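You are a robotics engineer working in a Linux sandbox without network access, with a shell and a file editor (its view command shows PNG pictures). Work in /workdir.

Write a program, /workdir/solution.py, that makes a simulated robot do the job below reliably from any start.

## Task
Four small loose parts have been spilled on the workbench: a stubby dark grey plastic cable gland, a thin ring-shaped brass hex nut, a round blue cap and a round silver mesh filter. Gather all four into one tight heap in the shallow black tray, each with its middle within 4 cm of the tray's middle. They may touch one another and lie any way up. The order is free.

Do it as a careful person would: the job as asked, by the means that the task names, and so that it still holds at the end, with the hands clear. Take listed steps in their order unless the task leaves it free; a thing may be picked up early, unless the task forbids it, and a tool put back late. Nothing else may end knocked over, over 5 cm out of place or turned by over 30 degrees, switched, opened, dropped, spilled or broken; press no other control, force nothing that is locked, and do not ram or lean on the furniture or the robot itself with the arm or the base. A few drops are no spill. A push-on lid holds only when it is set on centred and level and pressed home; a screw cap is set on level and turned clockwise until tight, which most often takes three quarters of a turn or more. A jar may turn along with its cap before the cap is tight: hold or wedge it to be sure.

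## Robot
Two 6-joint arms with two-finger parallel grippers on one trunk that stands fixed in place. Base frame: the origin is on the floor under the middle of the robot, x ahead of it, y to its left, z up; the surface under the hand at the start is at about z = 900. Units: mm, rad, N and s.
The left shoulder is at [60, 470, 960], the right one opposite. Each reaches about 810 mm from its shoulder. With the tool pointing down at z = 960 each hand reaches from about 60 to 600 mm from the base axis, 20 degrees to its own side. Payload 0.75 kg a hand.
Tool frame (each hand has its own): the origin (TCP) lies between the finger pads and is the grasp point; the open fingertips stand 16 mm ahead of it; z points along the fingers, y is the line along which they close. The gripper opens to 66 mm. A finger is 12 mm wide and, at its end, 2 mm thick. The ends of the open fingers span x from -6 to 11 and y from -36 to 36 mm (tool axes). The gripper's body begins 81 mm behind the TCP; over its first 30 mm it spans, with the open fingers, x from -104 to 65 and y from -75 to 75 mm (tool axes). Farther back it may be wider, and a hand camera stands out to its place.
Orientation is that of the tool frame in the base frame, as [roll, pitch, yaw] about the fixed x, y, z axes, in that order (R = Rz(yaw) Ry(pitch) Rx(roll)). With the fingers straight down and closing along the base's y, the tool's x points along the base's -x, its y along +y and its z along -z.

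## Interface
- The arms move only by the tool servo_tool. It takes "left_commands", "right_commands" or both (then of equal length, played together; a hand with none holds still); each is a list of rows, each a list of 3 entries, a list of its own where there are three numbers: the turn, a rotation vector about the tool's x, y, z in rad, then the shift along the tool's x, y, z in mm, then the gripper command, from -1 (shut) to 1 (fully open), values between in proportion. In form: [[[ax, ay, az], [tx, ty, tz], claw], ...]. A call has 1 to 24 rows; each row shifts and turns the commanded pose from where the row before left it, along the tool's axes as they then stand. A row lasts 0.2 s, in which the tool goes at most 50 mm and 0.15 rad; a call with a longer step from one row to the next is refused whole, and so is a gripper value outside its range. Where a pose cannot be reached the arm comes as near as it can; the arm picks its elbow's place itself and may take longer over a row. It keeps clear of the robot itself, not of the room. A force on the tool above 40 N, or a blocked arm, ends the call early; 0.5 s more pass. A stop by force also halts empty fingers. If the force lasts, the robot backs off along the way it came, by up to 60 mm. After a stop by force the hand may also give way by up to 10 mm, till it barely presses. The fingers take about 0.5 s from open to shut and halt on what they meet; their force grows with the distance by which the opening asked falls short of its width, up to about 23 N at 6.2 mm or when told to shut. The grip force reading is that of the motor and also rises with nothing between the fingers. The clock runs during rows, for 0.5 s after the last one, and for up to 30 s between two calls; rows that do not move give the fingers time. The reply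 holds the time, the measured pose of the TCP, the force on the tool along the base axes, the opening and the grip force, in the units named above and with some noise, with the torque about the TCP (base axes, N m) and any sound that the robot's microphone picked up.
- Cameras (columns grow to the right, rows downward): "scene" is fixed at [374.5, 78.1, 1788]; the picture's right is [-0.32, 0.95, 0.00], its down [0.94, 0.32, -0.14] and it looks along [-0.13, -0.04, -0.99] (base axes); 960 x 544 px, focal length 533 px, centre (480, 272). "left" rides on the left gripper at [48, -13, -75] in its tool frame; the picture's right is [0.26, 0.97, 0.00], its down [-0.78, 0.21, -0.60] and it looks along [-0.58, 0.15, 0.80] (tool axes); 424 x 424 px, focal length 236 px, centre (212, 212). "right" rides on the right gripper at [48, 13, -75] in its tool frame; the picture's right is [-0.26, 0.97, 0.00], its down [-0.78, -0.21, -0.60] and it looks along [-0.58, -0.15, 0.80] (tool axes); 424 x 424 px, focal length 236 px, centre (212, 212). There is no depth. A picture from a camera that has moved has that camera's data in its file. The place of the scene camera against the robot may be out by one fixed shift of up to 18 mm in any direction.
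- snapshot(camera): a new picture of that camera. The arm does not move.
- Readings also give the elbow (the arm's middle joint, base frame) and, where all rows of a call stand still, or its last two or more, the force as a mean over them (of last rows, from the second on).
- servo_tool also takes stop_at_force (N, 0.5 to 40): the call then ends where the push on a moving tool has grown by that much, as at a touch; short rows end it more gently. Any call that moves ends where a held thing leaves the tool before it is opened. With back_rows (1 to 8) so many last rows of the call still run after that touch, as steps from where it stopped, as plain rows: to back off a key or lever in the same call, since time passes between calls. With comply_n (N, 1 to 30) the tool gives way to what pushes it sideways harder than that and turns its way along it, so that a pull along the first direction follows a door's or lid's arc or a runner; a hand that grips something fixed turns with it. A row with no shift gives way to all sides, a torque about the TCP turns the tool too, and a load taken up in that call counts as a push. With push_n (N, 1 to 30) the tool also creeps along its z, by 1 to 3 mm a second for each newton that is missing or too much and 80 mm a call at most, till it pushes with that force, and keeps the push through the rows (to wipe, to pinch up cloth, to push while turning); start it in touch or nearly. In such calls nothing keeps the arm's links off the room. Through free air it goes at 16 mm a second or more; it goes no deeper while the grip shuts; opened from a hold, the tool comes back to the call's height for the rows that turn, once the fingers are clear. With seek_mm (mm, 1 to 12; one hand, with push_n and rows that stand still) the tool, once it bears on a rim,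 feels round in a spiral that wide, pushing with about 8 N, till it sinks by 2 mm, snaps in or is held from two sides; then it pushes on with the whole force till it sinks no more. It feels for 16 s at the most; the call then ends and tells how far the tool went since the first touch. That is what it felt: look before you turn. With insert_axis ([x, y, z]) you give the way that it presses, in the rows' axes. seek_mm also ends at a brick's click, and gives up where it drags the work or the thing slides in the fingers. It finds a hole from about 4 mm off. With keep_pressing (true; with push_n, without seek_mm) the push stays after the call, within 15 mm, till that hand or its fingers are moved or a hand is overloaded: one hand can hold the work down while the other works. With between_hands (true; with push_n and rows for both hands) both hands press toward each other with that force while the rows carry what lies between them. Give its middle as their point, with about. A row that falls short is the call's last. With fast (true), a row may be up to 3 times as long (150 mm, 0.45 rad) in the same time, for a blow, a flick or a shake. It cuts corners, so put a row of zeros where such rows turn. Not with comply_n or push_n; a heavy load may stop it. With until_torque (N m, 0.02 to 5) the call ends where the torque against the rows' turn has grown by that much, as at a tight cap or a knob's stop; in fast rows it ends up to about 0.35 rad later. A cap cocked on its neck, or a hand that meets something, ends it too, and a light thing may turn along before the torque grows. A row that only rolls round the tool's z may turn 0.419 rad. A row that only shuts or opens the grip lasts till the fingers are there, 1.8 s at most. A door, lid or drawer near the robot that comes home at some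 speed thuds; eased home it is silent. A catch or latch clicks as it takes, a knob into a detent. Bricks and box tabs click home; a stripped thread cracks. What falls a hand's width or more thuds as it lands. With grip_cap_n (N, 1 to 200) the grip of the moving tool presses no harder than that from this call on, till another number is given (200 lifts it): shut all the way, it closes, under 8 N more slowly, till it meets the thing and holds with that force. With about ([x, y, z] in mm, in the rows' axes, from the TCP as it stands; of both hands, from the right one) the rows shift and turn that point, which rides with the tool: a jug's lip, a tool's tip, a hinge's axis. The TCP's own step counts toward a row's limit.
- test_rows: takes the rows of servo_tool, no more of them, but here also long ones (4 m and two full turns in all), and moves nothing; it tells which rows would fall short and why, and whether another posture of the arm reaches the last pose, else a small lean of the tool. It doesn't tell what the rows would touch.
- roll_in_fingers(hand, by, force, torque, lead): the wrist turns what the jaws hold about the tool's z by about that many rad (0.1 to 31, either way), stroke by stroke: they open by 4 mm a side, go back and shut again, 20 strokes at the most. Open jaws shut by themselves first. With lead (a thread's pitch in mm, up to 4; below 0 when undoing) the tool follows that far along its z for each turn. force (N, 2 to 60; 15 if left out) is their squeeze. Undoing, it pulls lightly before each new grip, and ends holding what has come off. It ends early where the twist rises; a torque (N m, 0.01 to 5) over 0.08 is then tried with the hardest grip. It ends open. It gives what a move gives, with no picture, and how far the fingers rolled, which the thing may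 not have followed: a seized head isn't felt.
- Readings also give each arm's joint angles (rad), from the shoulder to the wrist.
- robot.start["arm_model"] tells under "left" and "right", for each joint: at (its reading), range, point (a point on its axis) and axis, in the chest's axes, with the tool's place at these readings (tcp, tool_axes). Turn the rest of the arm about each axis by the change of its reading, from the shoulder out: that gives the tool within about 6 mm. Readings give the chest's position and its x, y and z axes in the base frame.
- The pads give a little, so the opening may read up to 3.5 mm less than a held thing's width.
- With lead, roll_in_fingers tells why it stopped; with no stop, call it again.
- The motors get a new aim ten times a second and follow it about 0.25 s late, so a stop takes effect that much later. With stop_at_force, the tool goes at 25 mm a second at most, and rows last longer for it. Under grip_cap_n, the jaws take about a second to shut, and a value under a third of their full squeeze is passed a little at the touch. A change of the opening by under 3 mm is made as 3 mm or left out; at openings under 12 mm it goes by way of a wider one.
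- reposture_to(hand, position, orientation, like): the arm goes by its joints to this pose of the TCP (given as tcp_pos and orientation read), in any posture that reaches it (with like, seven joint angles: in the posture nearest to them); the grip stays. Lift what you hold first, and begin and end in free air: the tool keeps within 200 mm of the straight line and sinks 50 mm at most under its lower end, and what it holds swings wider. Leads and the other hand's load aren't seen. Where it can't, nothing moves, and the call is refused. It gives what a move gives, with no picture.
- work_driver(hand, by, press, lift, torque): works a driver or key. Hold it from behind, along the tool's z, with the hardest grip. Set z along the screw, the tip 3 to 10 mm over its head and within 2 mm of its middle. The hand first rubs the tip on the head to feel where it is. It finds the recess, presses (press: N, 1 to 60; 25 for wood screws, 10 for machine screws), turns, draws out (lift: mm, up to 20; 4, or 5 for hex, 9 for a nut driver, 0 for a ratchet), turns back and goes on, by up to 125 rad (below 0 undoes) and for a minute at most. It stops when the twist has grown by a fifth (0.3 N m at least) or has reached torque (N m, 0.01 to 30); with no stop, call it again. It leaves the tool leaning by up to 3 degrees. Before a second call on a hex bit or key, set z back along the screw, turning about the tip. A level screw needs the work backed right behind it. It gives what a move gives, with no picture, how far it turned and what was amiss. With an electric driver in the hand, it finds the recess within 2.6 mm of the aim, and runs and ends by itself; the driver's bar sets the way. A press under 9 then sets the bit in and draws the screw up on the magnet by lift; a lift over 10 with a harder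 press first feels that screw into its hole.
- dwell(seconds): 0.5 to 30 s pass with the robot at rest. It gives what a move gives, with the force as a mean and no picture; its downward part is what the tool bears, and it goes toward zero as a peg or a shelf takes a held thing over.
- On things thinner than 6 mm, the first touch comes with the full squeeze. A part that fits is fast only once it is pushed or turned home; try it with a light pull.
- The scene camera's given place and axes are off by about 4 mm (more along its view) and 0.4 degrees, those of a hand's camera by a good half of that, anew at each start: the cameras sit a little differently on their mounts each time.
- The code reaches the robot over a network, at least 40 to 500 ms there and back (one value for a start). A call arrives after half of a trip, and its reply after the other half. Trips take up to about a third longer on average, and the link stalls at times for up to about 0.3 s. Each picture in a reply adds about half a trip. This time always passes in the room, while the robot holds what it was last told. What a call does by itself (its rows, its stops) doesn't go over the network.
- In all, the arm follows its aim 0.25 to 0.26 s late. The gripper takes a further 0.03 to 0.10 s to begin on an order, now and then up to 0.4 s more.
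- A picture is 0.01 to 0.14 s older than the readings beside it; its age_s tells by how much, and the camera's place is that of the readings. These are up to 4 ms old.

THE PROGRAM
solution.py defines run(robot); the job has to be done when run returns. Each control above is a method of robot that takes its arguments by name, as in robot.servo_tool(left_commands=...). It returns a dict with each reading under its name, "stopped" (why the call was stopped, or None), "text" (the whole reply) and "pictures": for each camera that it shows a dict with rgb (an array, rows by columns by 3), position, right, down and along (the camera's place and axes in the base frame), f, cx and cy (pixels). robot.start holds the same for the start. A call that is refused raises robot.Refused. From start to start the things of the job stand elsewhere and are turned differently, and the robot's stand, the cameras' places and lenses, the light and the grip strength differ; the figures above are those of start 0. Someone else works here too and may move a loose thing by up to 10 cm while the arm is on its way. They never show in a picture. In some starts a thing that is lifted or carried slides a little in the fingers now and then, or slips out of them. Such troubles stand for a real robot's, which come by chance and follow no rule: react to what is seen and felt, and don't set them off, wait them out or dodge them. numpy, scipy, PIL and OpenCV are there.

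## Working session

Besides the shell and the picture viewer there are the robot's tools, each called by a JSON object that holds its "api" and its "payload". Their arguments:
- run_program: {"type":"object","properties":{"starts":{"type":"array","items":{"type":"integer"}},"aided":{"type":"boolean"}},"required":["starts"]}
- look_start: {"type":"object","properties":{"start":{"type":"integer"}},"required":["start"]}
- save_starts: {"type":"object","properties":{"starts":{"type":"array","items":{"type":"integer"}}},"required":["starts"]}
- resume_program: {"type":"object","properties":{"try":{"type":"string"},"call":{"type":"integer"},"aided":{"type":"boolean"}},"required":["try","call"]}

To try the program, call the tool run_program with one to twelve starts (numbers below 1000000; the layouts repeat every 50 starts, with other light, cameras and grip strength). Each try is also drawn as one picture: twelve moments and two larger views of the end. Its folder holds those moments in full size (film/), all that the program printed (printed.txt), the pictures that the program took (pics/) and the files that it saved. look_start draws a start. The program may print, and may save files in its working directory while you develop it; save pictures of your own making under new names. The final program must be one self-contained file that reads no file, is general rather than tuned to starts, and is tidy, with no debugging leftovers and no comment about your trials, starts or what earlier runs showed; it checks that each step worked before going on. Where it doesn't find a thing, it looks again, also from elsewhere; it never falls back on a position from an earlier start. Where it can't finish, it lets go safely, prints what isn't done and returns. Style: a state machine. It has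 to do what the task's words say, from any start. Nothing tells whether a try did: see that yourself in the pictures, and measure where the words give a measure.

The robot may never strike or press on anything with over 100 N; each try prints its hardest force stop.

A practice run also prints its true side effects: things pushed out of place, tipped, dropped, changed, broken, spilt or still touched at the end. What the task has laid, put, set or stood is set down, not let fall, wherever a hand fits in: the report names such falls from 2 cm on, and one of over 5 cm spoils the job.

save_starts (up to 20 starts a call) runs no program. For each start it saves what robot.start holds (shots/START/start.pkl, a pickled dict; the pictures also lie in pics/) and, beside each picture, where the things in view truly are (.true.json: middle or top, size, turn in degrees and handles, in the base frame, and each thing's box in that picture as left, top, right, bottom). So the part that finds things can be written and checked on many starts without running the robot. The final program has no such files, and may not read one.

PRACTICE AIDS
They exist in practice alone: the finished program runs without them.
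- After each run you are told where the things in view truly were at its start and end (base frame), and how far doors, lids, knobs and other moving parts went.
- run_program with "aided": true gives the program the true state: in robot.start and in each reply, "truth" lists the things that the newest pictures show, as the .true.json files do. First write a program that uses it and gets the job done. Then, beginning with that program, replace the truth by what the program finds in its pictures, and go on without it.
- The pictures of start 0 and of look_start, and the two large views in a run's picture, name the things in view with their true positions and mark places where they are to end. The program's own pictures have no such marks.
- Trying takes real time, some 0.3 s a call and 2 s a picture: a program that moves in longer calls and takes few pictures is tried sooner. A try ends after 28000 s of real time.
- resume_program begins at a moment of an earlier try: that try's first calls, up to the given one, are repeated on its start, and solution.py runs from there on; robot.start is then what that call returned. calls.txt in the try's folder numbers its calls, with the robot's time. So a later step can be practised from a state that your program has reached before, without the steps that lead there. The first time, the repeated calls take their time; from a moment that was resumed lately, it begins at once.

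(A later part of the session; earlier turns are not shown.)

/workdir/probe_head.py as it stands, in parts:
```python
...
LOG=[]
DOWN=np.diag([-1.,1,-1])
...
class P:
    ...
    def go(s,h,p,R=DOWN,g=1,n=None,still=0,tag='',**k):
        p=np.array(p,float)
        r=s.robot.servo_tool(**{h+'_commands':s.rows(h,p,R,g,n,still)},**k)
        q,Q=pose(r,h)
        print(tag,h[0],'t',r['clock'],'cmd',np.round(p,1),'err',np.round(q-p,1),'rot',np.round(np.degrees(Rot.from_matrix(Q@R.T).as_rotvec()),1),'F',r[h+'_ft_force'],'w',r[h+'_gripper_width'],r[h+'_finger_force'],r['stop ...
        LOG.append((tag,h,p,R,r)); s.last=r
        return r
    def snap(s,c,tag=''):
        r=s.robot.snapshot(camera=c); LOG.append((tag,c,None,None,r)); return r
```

```bash
cd /workdir; python3 - <<'E'
import json, numpy as np
S={'l':np.array([60,470]),'r':np.array([60,-470])}
for i in range(30):
    t={x['name']:x for x in json.load(open(f'shots/{i}/pics/000_scene.true.json'))['things'] if 'centre' in x}
    tr=t['antistatic tray']; c=np.array(tr['centre'][:2]); a=np.radians(tr['yaw'])
    f=lambda p:'%3d/%3d'%tuple(np.linalg.norm(np.array(p[:2])-S[h]) for h in 'lr')
    o=[]
    N=['brass back nut','cable gland','thread cap','mesh filter']
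    for n in N:
        p=np.array(t[n]['centre'][:2]); d=p-c; q=np.abs([d@[np.cos(a),np.sin(a)],d@[-np.sin(a),np.cos(a)]])-[88,70]
        gap=np.linalg.norm(np.maximum(q,0))
        near=min(np.linalg.norm(p-t[m]['centre'][:2]) for m in N if m!=n)
        o.append(f'{f(p)} g{gap:3.0f} n{near:3.0f}')
    print('%2d'%i,'tray',f(c),' | '.join(o))
E
```

```text
 0 tray 548/660 393/738 g 57 n136 | 492/817 g 88 n136 | 518/522 g 60 n160 | 642/560 g 54 n160
 1 tray 641/654 570/795 g 70 n 58 | 530/834 g125 n 58 | 558/573 g 60 n196 | 745/464 g110 n196
 2 tray 611/588 508/734 g 75 n163 | 444/616 g 64 n129 | 562/508 g 48 n129 | 756/501 g 69 n202
 3 tray 598/598 450/709 g 72 n154 | 519/556 g 39 n154 | 696/498 g 38 n 94 | 791/488 g118 n 94
 4 tray 397/738 381/922 g 92 n119 | 274/867 g 54 n119 | 600/467 g197 n 97 | 695/400 g288 n 97
 5 tray 560/703 393/830 g120 n 71 | 464/836 g 92 n 71 | 663/471 g140 n 66 | 669/533 g111 n 66
 6 tray 678/573 447/765 g187 n 57 | 444/709 g146 n 57 | 713/411 g 53 n 59 | 761/434 g 50 n 59
 7 tray 570/591 537/780 g116 n167 | 393/721 g 82 n167 | 761/331 g187 n 59 | 819/325 g218 n 59
 8 tray 649/623 533/820 g119 n 62 | 572/776 g 58 n 62 | 569/535 g 62 n185 | 754/470 g 65 n185
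 9 tray 578/636 450/816 g117 n 64 | 465/754 g 62 n 64 | 588/467 g 92 n124 | 709/381 g147 n124
10 tray 542/653 395/814 g107 n100 | 495/809 g 64 n100 | 679/514 g 87 n146 | 753/373 g218 n146
11 tray 514/711 419/843 g 87 n103 | 326/808 g100 n103 | 628/553 g103 n 54 | 589/532 g 88 n 54
12 tray 540/580 472/799 g107 n 68 | 405/803 g133 n 68 | 650/422 g 54 n139 | 758/469 g135 n139
13 tray 568/655 406/867 g166 n 83 | 338/823 g155 n 83 | 461/605 g 71 n222 | 784/468 g180 n325
14 tray 586/525 470/709 g122 n126 | 348/723 g165 n126 | 703/359 g 98 n 78 | 774/362 g141 n 78
15 tray 531/663 468/919 g157 n148 | 357/816 g119 n148 | 604/440 g113 n 66 | 665/384 g168 n 66
16 tray 571/641 508/891 g152 n177 | 346/817 g162 n177 | 709/476 g103 n 91 | 800/462 g184 n 91
17 tray 572/614 490/841 g134 n 94 | 450/758 g 83 n 94 | 622/445 g 59 n 99 | 721/395 g133 n 99
18 tray 523/647 433/916 g186 n113 | 327/870 g160 n113 | 661/385 g188 n175 | 742/504 g128 n175
19 tray 504/715 469/912 g126 n 69 | 486/848 g 57 n 69 | 650/513 g155 n102 | 636/615 g 75 n102
20 tray 589/632 500/824 g117 n114 | 410/760 g 92 n114 | 716/363 g167 n117 | 796/423 g184 n117
21 tray 700/547 556/647 g 70 n 90 | 534/572 g 56 n 90 | 730/351 g 93 n 48 | 689/391 g 81 n 48
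22 tray 647/578 462/805 g184 n103 | 411/725 g158 n103 | 605/482 g 54 n175 | 773/483 g 60 n175
23 tray 626/651 558/821 g102 n132 | 430/844 g197 n132 | 699/481 g 78 n130 | 829/471 g193 n130
24 tray 559/638 510/832 g 93 n 99 | 421/871 g171 n 99 | 624/429 g 98 n137 | 759/343 g210 n137
25 tray 635/680 568/807 g 55 n150 | 485/689 g 44 n150 | 675/511 g 57 n 60 | 726/470 g110 n 60
26 tray 428/676 387/940 g152 n 64 | 378/877 g 88 n 64 | 536/538 g 43 n 72 | 602/534 g102 n 72
27 tray 454/707 535/904 g145 n178 | 362/914 g108 n178 | 643/602 g107 n134 | 696/470 g184 n134
28 tray 630/630 526/885 g181 n259 | 482/635 g 51 n232 | 697/480 g 48 n120 | 814/490 g137 n120
29 tray 629/609 439/920 g273 n315 | 496/605 g 52 n 71 | 614/435 g101 n112 | 515/537 g 98 n 71
```

```bash
cd /workdir; cat >> probe_head.py <<'E'
SH={'left':np.array([60,470.]),'right':np.array([60,-470.])}
def orient(h,p,tilt=0,yaw=0):
    d=np.array(p[:2])-SH[h]; a=np.arctan2(d[1],d[0])+np.radians(yaw)
    return Rot.from_euler('z',a).as_matrix()@Rot.from_euler('y',-np.radians(tilt)).as_matrix()@DOWN
def polar(h,r,a,z):
    a=np.radians(a)*(1 if h=='right' else -1)
    return np.r_[SH[h]+r*np.array([np.cos(a),np.sin(a)]),z]
E
cp probe_head.py solution.py; cat >> solution.py <<'E'
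def run(robot):
    s=P(robot)
    try:
        s.go('left',[300,500,1100]); s.go('right',[300,-450,1100])
        s.snap('scene')
        rng=np.random.default_rng(1)
        tray=np.array(s.T['antistatic tray']['centre'])
        for h,sg in(('right',-1),('left',1)):
            d=tray[:2]-SH[h]; rt=np.linalg.norm(d); at=abs(np.degrees(np.arctan2(d[1],d[0])))
            for k in range(12):
                tilt=rng.uniform(0,30); z=rng.uniform(1010,1080)
                zw=z-960+200*np.cos(np.radians(tilt)); rmax=np.sqrt(575**2-zw**2)+170*np.sin(np.radians(tilt))
                r=min(rmax,rt-rng.uniform(0,60)-(z-900)*np.tan(np.radians(tilt)))
                p=polar(h,r,at+rng.uniform(-8,8),z)
                s.go(h,p,orient(h,p,tilt,rng.uniform(-30,30)),tag='view'); s.snap(h)
            for tilt,r in((0,480),(20,590)):
              c=polar(h,r,50,1000); R=orient(h,c,tilt)
              s.go(h,c,R)
              for ax in (R[:,1],np.cross(R[:,1],[0,0,1]),np.array([0,0,1.])):
                for d in [3,6,9,15,12,9,6,3,0,-5,-15,-10,-5,0]:
                    s.go(h,c+d*ax,R,tag='ax')
            s.go(h,polar(h,400,50,1100),orient(h,polar(h,400,50,1100)))
            s.go(h,[300,sg*450,1100])
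    finally:
        pickle.dump(LOG,open('log.pkl','wb'))
        print('\n'*0+' '*3000)
E
```

```text
(no output)
```

{"api": "run_program", "payload": {"starts": [3,12,2], "aided": true}}

```text
start 3: the program ran to its end; ended at 218 s after 227 calls; force stops 0; side effects: none; picture: runs/005_start3/film.png
truly, at the start (base frame, mm): brass back nut middle [387.0, 160.0, 903.0], turned -80.0 degrees; antistatic tray top [430.0, 0.0, 902.0], turned -90.0 degrees; cable gland middle [321.0, 21.0, 910.0], turned -178.0 degrees; thread cap middle [421.0, -126.0, 905.0], turned 157.0 degrees; mesh filter middle [471.0, -206.0, 905.0], turned -73.0 degrees; antistatic tray middle [430.0, 0.0, 906.0], turned -90.0 degrees; flash button middle [577.0, -293.0, 943.0], slid to -0.0 (shut 0.0, open 2.0); programmer lid middle [649.0, -250.0, 959.0], turned to -0.0 degrees (shut 0.0, open 105.0); board programmer middle [635.0, -250.0, 927.0], turned -90.0 degrees; display lens middle [628.0, 112.0, 904.0], turned 145.0 degrees; hand pump plunger middle [666.0, -410.0, 1022.0], slid to -0.0 (shut 0.0, open 35.0)
truly, at the end (base frame, mm): brass back nut middle [387.0, 160.0, 903.0], turned -80.0 degrees; antistatic tray top [430.0, 0.0, 902.0], turned -90.0 degrees; cable gland middle [321.0, 21.0, 910.0], turned -178.0 degrees; thread cap middle [421.0, -126.0, 905.0], turned 157.0 degrees; mesh filter middle [471.0, -206.0, 905.0], turned -73.0 degrees; flash button middle [577.0, -293.0, 943.0], slid to -0.0 (shut 0.0, open 2.0); red vent tap middle [622.0, -492.0, 953.0], turned to 90.0 degrees (shut 0.0, open 90.0); hand pump plunger middle [666.0, -410.0, 1022.0], slid to -0.0 (shut 0.0, open 35.0); air proof tester middle [630.0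, -450.0, 942.0], turned -90.0 degrees; brass port plug middle [666.0, -484.0, 960.0], turned -90.0 degrees; printed meter cover middle [665.0, 473.0, 928.0], turned 2.0 degrees; programmer lid middle [649.0, -250.0, 959.0], turned to -0.0 degrees (shut 0.0, open 105.0); board programmer middle [635.0, -250.0, 927.0], turned -90.0 degrees; brass check valve middle [705.0, 400.0, 925.0], turned 96.0 degrees
truly, parts that move: flash button slides from 0 (shut) to 2 (open) mm: -0 at the start, -0 to -0 on the way, -0 at the end; programmer lid turns from 0 (shut) to 105 (open) degrees: -0 at the start, -0 to -0 on the way, -0 at the end; hand pump plunger slides from 0 (shut) to 35 (open) mm: -0 at the start, -0 to -0 on the way, -0 at the end; red vent tap turns from 0 (shut) to 90 (open) degrees: 90 at the start, 90 to 90 on the way, 90 at the end

start 12: the program ran to its end; ended at 214 s after 227 calls; force stops 0; side effects: none; picture: runs/005_start12/film.png
truly, at the start (base frame, mm): brass back nut middle [462.0, 221.0, 903.0], turned 70.0 degrees; antistatic tray top [365.0, 24.0, 902.0], turned 101.0 degrees; cable gland middle [404.0, 256.0, 910.0], turned -93.0 degrees; thread cap middle [310.0, -130.0, 905.0], turned -10.0 degrees; mesh filter middle [436.0, -189.0, 905.0], turned 144.0 degrees; antistatic tray middle [365.0, 24.0, 906.0], turned 101.0 degrees; flash button middle [577.0, -243.0, 943.0], slid to -0.0 (shut 0.0, open 2.0); programmer lid middle [649.0, -200.0, 959.0], turned to -0.0 degrees (shut 0.0, open 105.0); board programmer middle [635.0, -200.0, 927.0], turned -90.0 degrees; display lens middle [628.0, 162.0, 904.0], turned 145.0 degrees
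truly, at the end (base frame, mm): brass back nut middle [462.0, 221.0, 903.0], turned 70.0 degrees; antistatic tray top [365.0, 24.0, 902.0], turned 101.0 degrees; cable gland middle [404.0, 256.0, 910.0], turned -93.0 degrees; thread cap middle [310.0, -130.0, 905.0], turned -10.0 degrees; mesh filter middle [436.0, -189.0, 905.0], turned 144.0 degrees; red vent tap middle [622.0, -442.0, 953.0], turned to 90.0 degrees (shut 0.0, open 90.0); flash button middle [577.0, -243.0, 943.0], slid to -0.0 (shut 0.0, open 2.0); air proof tester middle [630.0, -400.0, 942.0], turned -90.0 degrees; hand pump plunger middle [666.0, -360.0, 1022.0], slid to -0.0 (shut 0.0, open 35.0); brass port plug middle [666.0, -434.0, 960.0], turned -90.0 degrees; bench scale tare button middle [569.0, -685.0, 919.0], slid to -0.0 (shut 0.0, open 2.0); bench scale middle [655.0, -630.0, 909.0], turned -90.0 degrees
truly, parts that move: flash button slides from 0 (shut) to 2 (open) mm: -0 at the start, -0 to -0 on the way, -0 at the end; programmer lid turns from 0 (shut) to 105 (open) degrees: -0 at the start, -0 to -0 on the way, -0 at the end; red vent tap turns from 0 (shut) to 90 (open) degrees: 90 at the start, 90 to 90 on the way, 90 at the end; hand pump plunger slides from 0 (shut) to 35 (open) mm: -0 at the start, -0 to -0 on the way, -0 at the end; bench scale tare button slides from 0 (shut) to 2 (open) mm: -0 at the start, -0 to -0 on the way, -0 at the end

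start 2: the program ran to its end; ended at 260 s after 227 calls; force stops 0; side effects: none; picture: runs/005_start2/film.png
truly, at the start (base frame, mm): brass back nut middle [455.0, 149.0, 903.0], turned -37.0 degrees; antistatic tray top [433.0, -15.0, 902.0], turned -87.0 degrees; cable gland middle [301.0, 97.0, 910.0], turned -168.0 degrees; thread cap middle [316.0, -31.0, 905.0], turned -26.0 degrees; mesh filter middle [462.0, -171.0, 905.0], turned 132.0 degrees; antistatic tray middle [433.0, -15.0, 906.0], turned -87.0 degrees; display lens middle [628.0, 112.0, 904.0], turned 145.0 degrees; flash button middle [577.0, -293.0, 943.0], slid to -0.0 (shut 0.0, open 2.0); programmer lid middle [650.0, -250.0, 959.0], turned to -0.0 degrees (shut 0.0, open 105.0); board programmer middle [635.0, -250.0, 927.0], turned -90.0 degrees
truly, at the end (base frame, mm): brass back nut middle [455.0, 149.0, 903.0], turned -37.0 degrees; antistatic tray top [433.0, -15.0, 902.0], turned -87.0 degrees; cable gland middle [301.0, 97.0, 910.0], turned -168.0 degrees; thread cap middle [316.0, -31.0, 905.0], turned -26.0 degrees; mesh filter middle [462.0, -171.0, 905.0], turned 132.0 degrees; red vent tap middle [622.0, -492.0, 953.0], turned to 90.0 degrees (shut 0.0, open 90.0); flash button middle [577.0, -293.0, 943.0], slid to -0.0 (shut 0.0, open 2.0); hand pump plunger middle [666.0, -410.0, 1022.0], slid to -0.0 (shut 0.0, open 35.0); air proof tester middle [630.0, -450.0, 942.0], turned -90.0 degrees; brass port plug middle [666.0, -484.0, 960.0], turned -90.0 degrees; printed meter cover middle [665.0, 473.0, 928.0], turned 2.0 degrees; programmer lid middle [650.0, -250.0, 959.0], turned to -0.0 degrees (shut 0.0, open 105.0); board programmer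 middle [635.0, -250.0, 927.0], turned -90.0 degrees; brass check valve middle [705.0, 400.0, 925.0], turned 96.0 degrees
truly, parts that move: flash button slides from 0 (shut) to 2 (open) mm: -0 at the start, -0 to -0 on the way, -0 at the end; programmer lid turns from 0 (shut) to 105 (open) degrees: -0 at the start, -0 to -0 on the way, -0 at the end; hand pump plunger slides from 0 (shut) to 35 (open) mm: -0 at the start, -0 to -0 on the way, -0 at the end; red vent tap turns from 0 (shut) to 90 (open) degrees: 90 at the start, 90 to 90 on the way, 90 at the end
```

```bash
cd /workdir; cat > kin.py <<'E'
import numpy as np
from scipy.spatial.transform import Rotation as Rot
J=[0,1,3,4,5,6]
class Kin:
    def __init__(s,start,h):
        m=start['arm_model'][h]
        s.q0=np.array(m['at'])[J]; s.pt=np.array(m['point'])[J]+[0,0,960]; s.ax=np.array(m['axis'])[J]; s.ax/=np.linalg.norm(s.ax,axis=1)[:,None]
        s.p0=np.array(m['tcp'])+[0,0,960]; s.R0=Rot.from_matrix(np.array(m['tool_axes']).T).as_matrix()
    def fk(s,q,jac=False):
        R=np.eye(3);t=np.zeros(3);A=[];Pn=[]
        for i in range(6):
            A.append(R@s.ax[i]);Pn.append(R@s.pt[i]+t)
            D=Rot.from_rotvec(s.ax[i]*(q[i]-s.q0[i])).as_matrix()
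            t=t+R@(s.pt[i]-D@s.pt[i]);R=R@D
        p=R@s.p0+t
        if jac: return p,R@s.R0,np.array([np.r_[np.cross(a,p-c),a] for a,c in zip(A,Pn)]).T
        return p,R@s.R0
    def ik(s,p,R,q):
        q=np.array(q)
        for _ in range(30):
            a,B,Jc=s.fk(q,True)
            d=np.linalg.solve(Jc,np.r_[p-a,Rot.from_matrix(R@B.T).as_rotvec()]); q=q+d*min(1,.3/max(abs(d).max(),1e-9))
            if abs(d).max()<1e-6:break
        return q
E
python3 - <<'E'
import pickle,numpy as np
from kin import *
np.set_printoptions(precision=2,suppress=True,linewidth=200,floatmode='fixed',sign=' ')
L=pickle.load(open('runs/005_start3/log.pkl','rb'))
st=L[0][-1]; print(np.array(st['arm_model']['left']['tool_axes']))
for h in ['right']:
    K=Kin(st,h); qp=None
    for tag,hh,p,R,r in L[1:]:
        if hh!=h or p is None: continue
        q=np.array(r[h+'_joint angles'])[J]
        a,B=K.fk(q)
        qc=K.ik(p,R,q)
        if qp is not None: print(tag,'dq',np.degrees(qc-qp),'lag',np.degrees(q-qc),'fkerr %.1f'%np.linalg.norm(a-r[h+'_tcp_pos']))
        qp=qc
E
```

```text
[[-1.00  0.00  0.01]
 [ 0.00  1.00  0.01]
 [-0.01  0.01 -1.00]]
view dq [ 55.45  47.94 -53.13  -3.29  -9.82   7.47] lag [-0.21 -0.47 -0.41  0.07  0.95  0.03] fkerr 0.6
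view dq [-5.18  2.47 -2.83 -3.16  4.39 17.71] lag [ 0.16 -0.53  0.18  0.14 -0.06 -0.21] fkerr 0.5
view dq [  3.41 -12.09  24.89   0.78 -23.75 -15.02] lag [-0.22  1.76 -0.19 -0.13  0.14  0.26] fkerr 0.7
view dq [-10.07  13.31 -17.41   2.01  12.91   0.81] lag [ 0.06 -0.55  0.72  0.04 -0.39 -0.38] fkerr 0.9
view dq [  6.58 -11.75  18.52  16.28 -12.50 -50.59] lag [-0.34  1.98 -0.72 -0.14  0.43  0.19] fkerr 0.7
view dq [-12.95   2.09  -6.85  -0.69   5.35   0.88] lag [ 0.01 -0.28  0.74  0.26 -0.11 -0.28] fkerr 0.5
view dq [13.46  3.63 -1.29 -9.86  0.57 26.17] lag [-0.27 -1.16  1.62  0.33 -0.91 -0.33] fkerr 0.5
view dq [  1.16  -9.69  18.62 -18.65 -16.39  45.46] lag [-0.12  1.77 -0.38  0.35  0.30 -0.41] fkerr 1.0
view dq [-11.64   2.76 -17.11  24.23  19.50 -61.46] lag [ 0.12 -0.53  0.35  0.12  0.11  0.38] fkerr 0.7
view dq [-0.96  4.52 -3.06 -2.09  1.95  2.20] lag [ 0.16 -0.53  0.08  0.21  0.33 -0.11] fkerr 0.6
view dq [ 15.37  -0.80  -1.41 -13.05  -2.66  43.35] lag [-0.32  0.38  0.28  0.25  0.07 -0.60] fkerr 1.0
view dq [ -1.55   7.12 -14.71   7.40  24.25 -20.03] lag [-0.02 -0.43  0.10  0.07  0.05  0.07] fkerr 0.3
 dq [ -7.84  -2.77  17.93   0.07 -12.71  -1.70] lag [-0.09  2.34 -1.44  0.17  1.08 -0.47] fkerr 0.4
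ax dq [ 0.36  0.00 -0.00  0.00  0.00  0.36] lag [-0.27  2.11 -0.92  0.17  0.67 -0.60] fkerr 0.5
ax dq [ 0.36  0.01 -0.01  0.00  0.00  0.36] lag [-0.29  2.10 -0.91  0.17  0.67 -0.67] fkerr 0.5
ax dq [ 0.36  0.01 -0.02  0.00  0.01  0.36] lag [-0.24  2.09 -0.78  0.17  0.66 -0.62] fkerr 0.9
ax dq [ 0.72  0.03 -0.05  0.00  0.02  0.72] lag [-0.27  1.94 -0.73  0.17  0.64 -0.54] fkerr 0.3
ax dq [-0.36 -0.02  0.03 -0.00 -0.01 -0.36] lag [ 0.09  1.96 -0.76  0.17  0.66 -0.18] fkerr 0.5
ax dq [-0.36 -0.01  0.02 -0.00 -0.01 -0.36] lag [ 0.16  1.98 -0.78  0.17  0.66 -0.11] fkerr 0.5
ax dq [-0.36 -0.01  0.02 -0.00 -0.01 -0.36] lag [ 0.11  1.93 -0.80  0.17  0.67 -0.27] fkerr 0.6
ax dq [-0.36 -0.01  0.01 -0.00 -0.00 -0.36] lag [ 0.24  1.94 -0.75  0.17  0.67 -0.19] fkerr 0.5
ax dq [-0.36 -0.00  0.00 -0.00 -0.00 -0.36] lag [ 0.20  1.94 -0.76  0.17  0.68 -0.12] fkerr 0.2
ax dq [-0.60  0.01 -0.01 -0.00  0.00 -0.60] lag [ 0.11  1.93 -0.63  0.17  0.56 -0.16] fkerr 0.4
ax dq [-1.19  0.05 -0.08 -0.00  0.03 -1.19] lag [ 0.10  1.88 -0.55  0.17  0.53 -0.28] fkerr 0.5
ax dq [ 0.60 -0.03  0.05  0.00 -0.02  0.60] lag [-0.21  1.80 -0.60  0.17  0.55 -0.53] fkerr 0.5
ax dq [ 0.60 -0.02  0.03  0.00 -0.01  0.60] lag [-0.29  1.82 -0.63  0.17  0.56 -0.67] fkerr 0.1
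ax dq [ 0.60 -0.01  0.01  0.00 -0.00  0.60] lag [-0.32  1.82 -0.64  0.17  0.56 -0.64] fkerr 0.2
ax dq [ 0.00  0.69 -1.10 -0.00  0.42  0.00] lag [-0.20  1.13 -0.05  0.17  0.32 -0.52] fkerr 0.5
ax dq [ 0.00  0.70 -1.13 -0.00  0.43  0.00] lag [-0.20  0.44  0.22  0.17  0.12 -0.35] fkerr 0.4
ax dq [ 0.00  0.71 -1.15 -0.00  0.44  0.00] lag [-0.20 -0.27  0.34  0.17 -0.04 -0.07] fkerr 0.6
ax dq [ 0.00  1.45 -2.38  0.00  0.93  0.00] lag [-0.20 -0.41  0.14  0.17  0.12 -0.07] fkerr 0.3
ax dq [-0.00 -0.73  1.20 -0.00 -0.47 -0.00] lag [-0.20  0.38 -0.89  0.17  0.59 -0.07] fkerr 0.3
ax dq [-0.00 -0.72  1.18 -0.00 -0.46 -0.00] lag [-0.20  1.10 -0.87  0.17  0.59 -0.07] fkerr 0.1
ax dq [-0.00 -0.71  1.15  0.00 -0.44 -0.00] lag [-0.20  1.81 -0.87  0.17  0.52 -0.07] fkerr 0.3
ax dq [-0.00 -0.70  1.13  0.00 -0.43 -0.00] lag [-0.20  1.94 -0.51  0.17  0.26 -0.07] fkerr 0.4
ax dq [-0.00 -0.69  1.10  0.00 -0.42 -0.00] lag [-0.20  1.82 -0.24  0.17  0.28 -0.07] fkerr 0.5
ax dq [-0.00 -1.13  1.79  0.00 -0.67 -0.00] lag [-0.20  1.86 -0.43  0.17  0.31 -0.07] fkerr 0.4
ax dq [-0.00 -2.19  3.43  0.00 -1.24 -0.00] lag [-0.20  1.76 -0.37  0.17  0.24 -0.07] fkerr 0.4
ax dq [ 0.00  1.08 -1.69 -0.00  0.61  0.00] lag [-0.20  0.67  0.41  0.17 -0.02 -0.07] fkerr 0.2
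ax dq [ 0.00  1.10 -1.74 -0.00  0.64  0.00] lag [-0.20 -0.43  0.49  0.17 -0.09 -0.07] fkerr 0.7
ax dq [ 0.00  1.13 -1.79 -0.00  0.67  0.00] lag [-0.20 -0.58  0.56  0.17 -0.24 -0.07] fkerr 0.4
ax dq [-0.00 -0.01 -0.55 -0.00  0.57  0.00] lag [-0.20 -0.46  0.43  0.17 -0.12 -0.07] fkerr 0.5
ax dq [-0.00 -0.01 -0.56 -0.00  0.57  0.00] lag [-0.20 -0.28  0.19  0.17  0.00 -0.07] fkerr 0.6
ax dq [-0.00  0.00 -0.57  0.00  0.57  0.00] lag [-0.09 -0.28  0.13  0.17 -0.06 -0.07] fkerr 0.6
ax dq [-0.00  0.02 -1.18  0.00  1.16  0.00] lag [-0.09 -0.30  0.45  0.17 -0.13 -0.07] fkerr 0.6
ax dq [ 0.00 -0.01  0.60 -0.00 -0.58 -0.00] lag [-0.09 -0.29 -0.37  0.17  0.45 -0.07] fkerr 0.5
ax dq [ 0.00 -0.01  0.58 -0.00 -0.58 -0.00] lag [-0.09 -0.28 -0.44  0.17  0.46  0.05] fkerr 0.6
ax dq [ 0.00 -0.00  0.57 -0.00 -0.57 -0.00] lag [-0.09 -0.28 -0.73  0.17  0.40  0.05] fkerr 0.6
ax dq [ 0.00  0.01  0.56  0.00 -0.57 -0.00] lag [-0.09 -0.28 -0.66  0.17  0.51  0.05] fkerr 0.6
ax dq [ 0.00  0.01  0.55  0.00 -0.57 -0.00] lag [-0.09 -0.30 -0.53  0.17  0.33  0.05] fkerr 0.9
ax dq [ 0.00  0.04  0.90  0.00 -0.93 -0.00] lag [-0.09 -0.33 -0.91  0.17  0.58  0.05] fkerr 0.5
ax dq [ 0.00  0.13  1.71  0.00 -1.84 -0.00] lag [-0.09 -0.35 -0.84  0.11  0.64  0.05] fkerr 0.6
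ax dq [-0.00 -0.07 -0.84 -0.00  0.91  0.00] lag [-0.09 -0.27  0.12  0.11 -0.10  0.05] fkerr 0.3
ax dq [-0.00 -0.05 -0.87 -0.00  0.92  0.00] lag [ 0.03 -0.22  0.18  0.11  0.01  0.16] fkerr 0.7
ax dq [-0.00 -0.04 -0.90 -0.00  0.93  0.00] lag [ 0.03 -0.18  0.16  0.11  0.05  0.16] fkerr 0.3
 dq [  0.00  10.52 -15.30   0.00 -15.22  -0.00] lag [-0.09 -0.39  0.45  0.17  0.48  0.05] fkerr 0.5
ax dq [ 0.33  0.00 -0.00 -0.12  0.00  0.34] lag [-0.30 -0.22  0.17  0.28  0.25 -0.29] fkerr 0.6
ax dq [ 0.33  0.01 -0.01 -0.12  0.01  0.34] lag [-0.35 -0.23  0.07  0.40  0.24 -0.24] fkerr 0.6
ax dq [ 0.33  0.01 -0.02 -0.12  0.01  0.34] lag [-0.39 -0.24  0.09  0.46  0.23 -0.29] fkerr 0.7
ax dq [ 0.66  0.04 -0.07 -0.23  0.04  0.69] lag [-0.36 -0.28  0.10  0.41  0.20 -0.18] fkerr 0.9
ax dq [-0.33 -0.02  0.04  0.12 -0.02 -0.34] lag [-0.03 -0.26  0.06  0.29  0.22  0.17] fkerr 0.8
ax dq [-0.33 -0.02  0.03  0.12 -0.02 -0.34] lag [ 0.01 -0.12 -0.08  0.18  0.23  0.11] fkerr 0.5
ax dq [-0.33 -0.01  0.02  0.12 -0.01 -0.34] lag [ 0.06 -0.11 -0.10  0.12  0.24  0.17] fkerr 0.3
ax dq [-0.33 -0.01  0.01  0.12 -0.01 -0.34] lag [-0.02 -0.11 -0.11  0.23  0.25  0.11] fkerr 0.3
ax dq [-0.33 -0.00  0.00  0.12 -0.00 -0.34] lag [ 0.03 -0.10 -0.23  0.17  0.25  0.05] fkerr 0.7
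ax dq [-0.55  0.01 -0.01  0.20  0.01 -0.57] lag [ 0.06 -0.11 -0.22  0.20  0.36  0.11] fkerr 0.9
ax dq [-1.10  0.06 -0.10  0.39  0.05 -1.14] lag [ 0.07 -0.05 -0.24  0.10  0.31  0.04] fkerr 0.5
ax dq [ 0.55 -0.04  0.06 -0.20 -0.03  0.57] lag [-0.31 -0.02 -0.30  0.41  0.34 -0.18] fkerr 0.5
ax dq [ 0.55 -0.02  0.04 -0.20 -0.02  0.57] lag [-0.23  0.00 -0.34  0.37  0.36 -0.07] fkerr 0.4
ax dq [ 0.55 -0.01  0.01 -0.20 -0.01  0.57] lag [-0.32  0.01 -0.35  0.40  0.36 -0.12] fkerr 0.3
ax dq [ 0.00  0.89 -1.55 -0.00  0.66  0.00] lag [-0.20 -0.07 -0.17  0.40  0.33 -0.07] fkerr 0.2
ax dq [ 0.00  0.92 -1.61 -0.00  0.70  0.00] lag [-0.20 -0.19  0.12  0.40  0.09 -0.07] fkerr 0.2
ax dq [ 0.00  0.95 -1.69 -0.00  0.73  0.00] lag [-0.20 -0.05 -0.08  0.40  0.16 -0.07] fkerr 0.2
ax dq [ 0.00  2.03 -3.64 -0.00  1.61  0.00] lag [-0.20 -0.31  0.18  0.40  0.16 -0.07] fkerr 0.2
ax dq [-0.00 -1.04  1.87  0.00 -0.83 -0.00] lag [-0.20  0.73 -1.23  0.40  0.81 -0.07] fkerr 0.7
ax dq [-0.00 -0.99  1.77  0.00 -0.78 -0.00] lag [-0.20  1.72 -1.45  0.40  0.96 -0.07] fkerr 0.2
ax dq [-0.00 -0.95  1.69  0.00 -0.73 -0.00] lag [-0.20  2.68 -1.48  0.40  0.78 -0.07] fkerr 0.5
ax dq [-0.00 -0.92  1.61  0.00 -0.70 -0.00] lag [-0.20  2.79 -1.55  0.28  1.02 -0.07] fkerr 0.8
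ax dq [-0.00 -0.89  1.55  0.00 -0.66 -0.00] lag [-0.20  2.59 -1.32  0.28  0.77 -0.07] fkerr 1.2
ax dq [-0.00 -1.42  2.46  0.00 -1.04 -0.00] lag [-0.20  2.41 -1.09  0.28  0.72 -0.07] fkerr 0.7
ax dq [-0.00 -2.66  4.54  0.00 -1.88 -0.00] lag [-0.20  2.37 -1.05  0.28  0.71 -0.06] fkerr 0.6
ax dq [ 0.00  1.30 -2.21 -0.00  0.91  0.00] lag [-0.09  0.96  0.31  0.28  0.08 -0.06] fkerr 0.6
ax dq [ 0.00  1.36 -2.33 -0.00  0.97  0.00] lag [-0.09 -0.40  0.29  0.28  0.03 -0.07] fkerr 0.6
ax dq [ 0.00  1.42 -2.46 -0.00  1.04  0.00] lag [-0.09 -0.22  0.05  0.28  0.19 -0.07] fkerr 0.6
ax dq [-0.00  0.06 -0.67 -0.00  0.62  0.00] lag [-0.09 -0.04 -0.25  0.28  0.38 -0.07] fkerr 0.8
ax dq [-0.00  0.07 -0.69 -0.00  0.62  0.00] lag [-0.09  0.00 -0.36  0.28  0.44 -0.07] fkerr 0.3
ax dq [-0.00  0.08 -0.71 -0.00  0.63  0.00] lag [-0.09 -0.02 -0.28  0.28  0.27 -0.07] fkerr 0.8
ax dq [-0.00  0.19 -1.49 -0.00  1.30  0.00] lag [-0.09 -0.21  0.12  0.28  0.17 -0.07] fkerr 0.9
ax dq [ 0.00 -0.10  0.75  0.00 -0.65 -0.00] lag [-0.09 -0.11 -0.63  0.28  0.77 -0.07] fkerr 0.7
ax dq [ 0.00 -0.09  0.73  0.00 -0.64 -0.00] lag [-0.09  0.10 -0.96  0.28  0.61 -0.07] fkerr 0.5
ax dq [ 0.00 -0.08  0.71  0.00 -0.63 -0.00] lag [-0.09  0.17 -1.16  0.28  0.73 -0.07] fkerr 0.9
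ax dq [ 0.00 -0.07  0.69  0.00 -0.62 -0.00] lag [-0.09  0.24 -1.34  0.28  0.78 -0.07] fkerr 0.6
ax dq [ 0.00 -0.06  0.67  0.00 -0.62 -0.00] lag [-0.09  0.30 -1.04  0.28  0.59 -0.07] fkerr 0.5
ax dq [ 0.00 -0.07  1.08  0.00 -1.01 -0.00] lag [-0.09  0.37 -0.80  0.28  0.69 -0.07] fkerr 0.8
ax dq [ 0.00 -0.07  2.03  0.00 -1.96 -0.00] lag [-0.09  0.44 -0.65  0.28  0.64 -0.06] fkerr 0.5
ax dq [-0.00  0.02 -0.99 -0.00  0.97  0.00] lag [-0.09  0.42  0.23  0.28  0.07 -0.06] fkerr 0.2
ax dq [-0.00  0.05 -1.04 -0.00  0.99  0.00] lag [-0.09  0.37  0.17  0.28 -0.00 -0.07] fkerr 0.2
ax dq [-0.00  0.07 -1.08 -0.00  1.01  0.00] lag [-0.09  0.30  0.05  0.28  0.19 -0.07] fkerr 0.3
 dq [ -0.00 -26.59  19.91  -0.00  26.68   0.00] lag [-0.20  1.62 -0.66  0.17 -0.13 -0.07] fkerr 0.6
 dq [-45.24 -30.67  33.22   0.00  -2.56   4.76] lag [-0.34  0.84 -0.26  0.79 -0.04 -0.53] fkerr 0.8
```

```bash
cd /workdir; python3 - <<'E'
import pickle,numpy as np
from kin import *
np.set_printoptions(precision=2,suppress=True,linewidth=200,floatmode='fixed',sign=' ')
for n in (3,12,2):
  L=pickle.load(open(f'runs/005_start{n}/log.pkl','rb'))
  st=L[0][-1]
  for h in ['right','left']:
    K=Kin(st,h); qp=None; D=[]
    for tag,hh,p,R,r in L[1:]:
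        if hh!=h or p is None: continue
        q=np.array(r[h+'_joint angles'])[J]
        qc=K.ik(p,R,q)
        if qp is not None: D.append(np.r_[np.degrees(q-qp),np.degrees(q-qc),np.hypot(p[0]-60,abs(p[1]-(470 if h=='left' else -470))),np.degrees(q)])
        qp=q
    D=np.array(D); print(n,h)
    for j in range(6):
        o=''
        for sg in(1,-1):
            m=(D[:,j]*sg>.25)
            for lo,hi in((0,520),(520,800)):
                k=m&(D[:,12]>lo)&(D[:,12]<hi)
                o+=' %+d r%d: %5.2f±%.2f (%2d)'%(sg,lo,np.median(D[k,6+j]) if k.any() else 0,D[k,6+j].std() if k.any() else 0,k.sum())
        print('  j',j,o)
E
```

```text
3 right
  j 0  +1 r0: -0.27±0.06 ( 9) +1 r520: -0.32±0.06 ( 8) -1 r0:  0.11±0.15 (10) -1 r520:  0.06±0.05 ( 9)
  j 1  +1 r0: -0.53±0.07 ( 5) +1 r520: -0.35±0.31 (10) -1 r0:  1.77±0.32 ( 9) -1 r520:  2.50±0.17 ( 4)
  j 2  +1 r0: -0.66±0.30 (19) +1 r520: -1.16±0.26 (13) -1 r0:  0.20±0.17 (16) -1 r520:  0.17±0.44 (21)
  j 3  +1 r0:  0.07±0.34 ( 5) +1 r520:  0.07±0.03 ( 2) -1 r0:  0.28±0.07 ( 2) -1 r520:  0.26±0.11 ( 6)
  j 4  +1 r0: -0.02±0.13 (15) +1 r520:  0.16±0.19 (17) -1 r0:  0.41±0.24 (18) -1 r520:  0.72±0.22 (15)
  j 5  +1 r0: -0.54±0.21 (10) +1 r520: -0.21±0.15 (11) -1 r0: -0.12±0.25 (11) -1 r520:  0.11±0.04 ( 6)
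3 left
  j 0  +1 r0: -0.22±0.03 ( 8) +1 r520: -0.25±0.10 (10) -1 r0:  0.09±0.21 (13) -1 r520:  0.05±0.08 ( 8)
  j 1  +1 r0: -0.71±0.15 ( 5) +1 r520: -0.62±0.45 (12) -1 r0:  1.53±0.35 (11) -1 r520:  1.85±0.09 ( 6)
  j 2  +1 r0: -0.23±0.39 (19) +1 r520: -0.38±0.20 (13) -1 r0:  0.83±0.23 (16) -1 r520:  0.79±0.40 (19)
  j 3  +1 r0: -0.01±0.38 ( 5) +1 r520:  0.00±0.20 ( 3) -1 r0:  0.52±0.05 ( 2) -1 r520:  0.41±0.17 ( 5)
  j 4  +1 r0: -0.42±0.17 (17) +1 r520: -0.37±0.21 (16) -1 r0:  0.26±0.27 (16) -1 r520:  0.27±0.20 (17)
  j 5  +1 r0: -0.20±0.20 (11) +1 r520: -0.08±0.19 ( 9) -1 r0:  0.25±0.12 ( 7) -1 r520:  0.38±0.07 ( 7)
12 right
  j 0  +1 r0: -0.31±0.06 (10) +1 r520: -0.16±0.16 ( 7) -1 r0: -0.07±0.18 (13) -1 r520:  0.03±0.04 ( 7)
  j 1  +1 r0: -0.78±0.23 ( 8) +1 r520: -0.31±0.29 (10) -1 r0:  1.41±0.56 (10) -1 r520:  2.38±0.25 ( 5)
  j 2  +1 r0: -0.82±0.34 (17) +1 r520: -1.12±0.41 (14) -1 r0:  0.27±0.30 (20) -1 r520:  0.05±0.48 (17)
  j 3  +1 r0:  0.10±0.35 ( 6) +1 r520:  0.33±0.13 ( 3) -1 r0:  0.45±0.22 ( 6) -1 r520: -0.09±0.00 ( 1)
  j 4  +1 r0: -0.07±0.23 (18) +1 r520:  0.26±0.21 (13) -1 r0:  0.54±0.29 (18) -1 r520:  0.94±0.28 (16)
  j 5  +1 r0: -0.52±0.16 (11) +1 r520: -0.47±0.35 ( 7) -1 r0: -0.11±0.11 (11) -1 r520: -0.12±0.05 ( 6)
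12 left
  j 0  +1 r0: -0.39±0.24 (11) +1 r520: -0.22±0.05 ( 5) -1 r0: -0.01±0.33 (13) -1 r520:  0.08±0.04 ( 5)
  j 1  +1 r0: -0.55±0.22 ( 9) +1 r520: -0.39±0.19 ( 9) -1 r0:  1.66±0.39 (11) -1 r520:  1.99±0.08 ( 5)
  j 2  +1 r0: -0.64±0.28 (17) +1 r520: -1.04±0.51 (13) -1 r0:  0.49±0.41 (21) -1 r520:  0.20±0.54 (17)
  j 3  +1 r0: -0.08±0.36 ( 7) +1 r520:  0.00±0.00 ( 0) -1 r0:  0.29±0.16 ( 6) -1 r520:  0.47±0.00 ( 1)
  j 4  +1 r0: -0.29±0.22 (20) +1 r520:  0.13±0.23 (14) -1 r0:  0.27±0.34 (19) -1 r520:  0.63±0.35 (14)
  j 5  +1 r0: -0.53±0.35 (14) +1 r520: -0.19±0.06 ( 6) -1 r0: -0.10±0.31 (10) -1 r520:  0.06±0.04 ( 6)
2 right
  j 0  +1 r0: -0.30±0.12 (10) +1 r520: -0.31±0.11 ( 6) -1 r0:  0.11±0.43 (11) -1 r520:  0.07±0.03 ( 8)
  j 1  +1 r0: -0.79±0.30 ( 6) +1 r520: -0.36±0.24 (11) -1 r0:  1.50±0.58 (11) -1 r520:  2.26±0.09 ( 5)
  j 2  +1 r0: -0.13±0.29 (20) +1 r520: -0.97±0.20 (13) -1 r0:  0.61±0.32 (19) -1 r520: -0.12±0.38 (18)
  j 3  +1 r0:  0.11±0.41 ( 6) +1 r520:  0.22±0.18 ( 3) -1 r0:  0.51±0.15 ( 4) -1 r520:  0.20±0.23 ( 2)
  j 4  +1 r0: -0.46±0.22 (18) +1 r520:  0.41±0.30 (14) -1 r0:  0.08±0.17 (18) -1 r520:  1.04±0.28 (15)
  j 5  +1 r0: -0.53±0.31 (10) +1 r520: -0.35±0.31 ( 7) -1 r0:  0.06±0.20 (10) -1 r520:  0.05±0.05 ( 5)
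2 left
  j 0  +1 r0: -0.35±0.12 ( 8) +1 r520: -0.36±0.08 (10) -1 r0: -0.08±0.27 (13) -1 r520: -0.03±0.15 ( 6)
  j 1  +1 r0: -0.41±0.11 ( 4) +1 r520: -0.35±0.45 (12) -1 r0:  1.98±0.42 (11) -1 r520:  2.33±0.32 ( 5)
  j 2  +1 r0: -0.65±0.38 (18) +1 r520: -1.06±0.34 (12) -1 r0:  0.20±0.21 (15) -1 r520:  0.08±0.38 (20)
  j 3  +1 r0:  0.21±0.37 ( 5) +1 r520:  0.01±0.32 ( 2) -1 r0:  0.66±0.10 ( 2) -1 r520:  0.37±0.06 ( 5)
  j 4  +1 r0:  0.02±0.28 (17) +1 r520:  0.23±0.34 (17) -1 r0:  0.54±0.28 (16) -1 r520:  0.75±0.29 (16)
  j 5  +1 r0: -0.26±0.26 (11) +1 r520: -0.25±0.12 (10) -1 r0:  0.05±0.16 ( 9) -1 r520:  0.10±0.12 ( 7)
```

```bash
cd /workdir; python3 - <<'E'
import pickle,numpy as np
from PIL import Image
L=pickle.load(open(f'runs/005_start3/log.pkl','rb'))
ims=[r['pictures'][h]['rgb'] for tag,h,p,R,r in L[1:] if p is None and h!='scene']
ims=ims[:4]+ims[12:16]
Image.fromarray(np.vstack([np.hstack(ims[:4]),np.hstack(ims[4:])])).save('/tmp/a.png')
E
```

```text
(no output)
```

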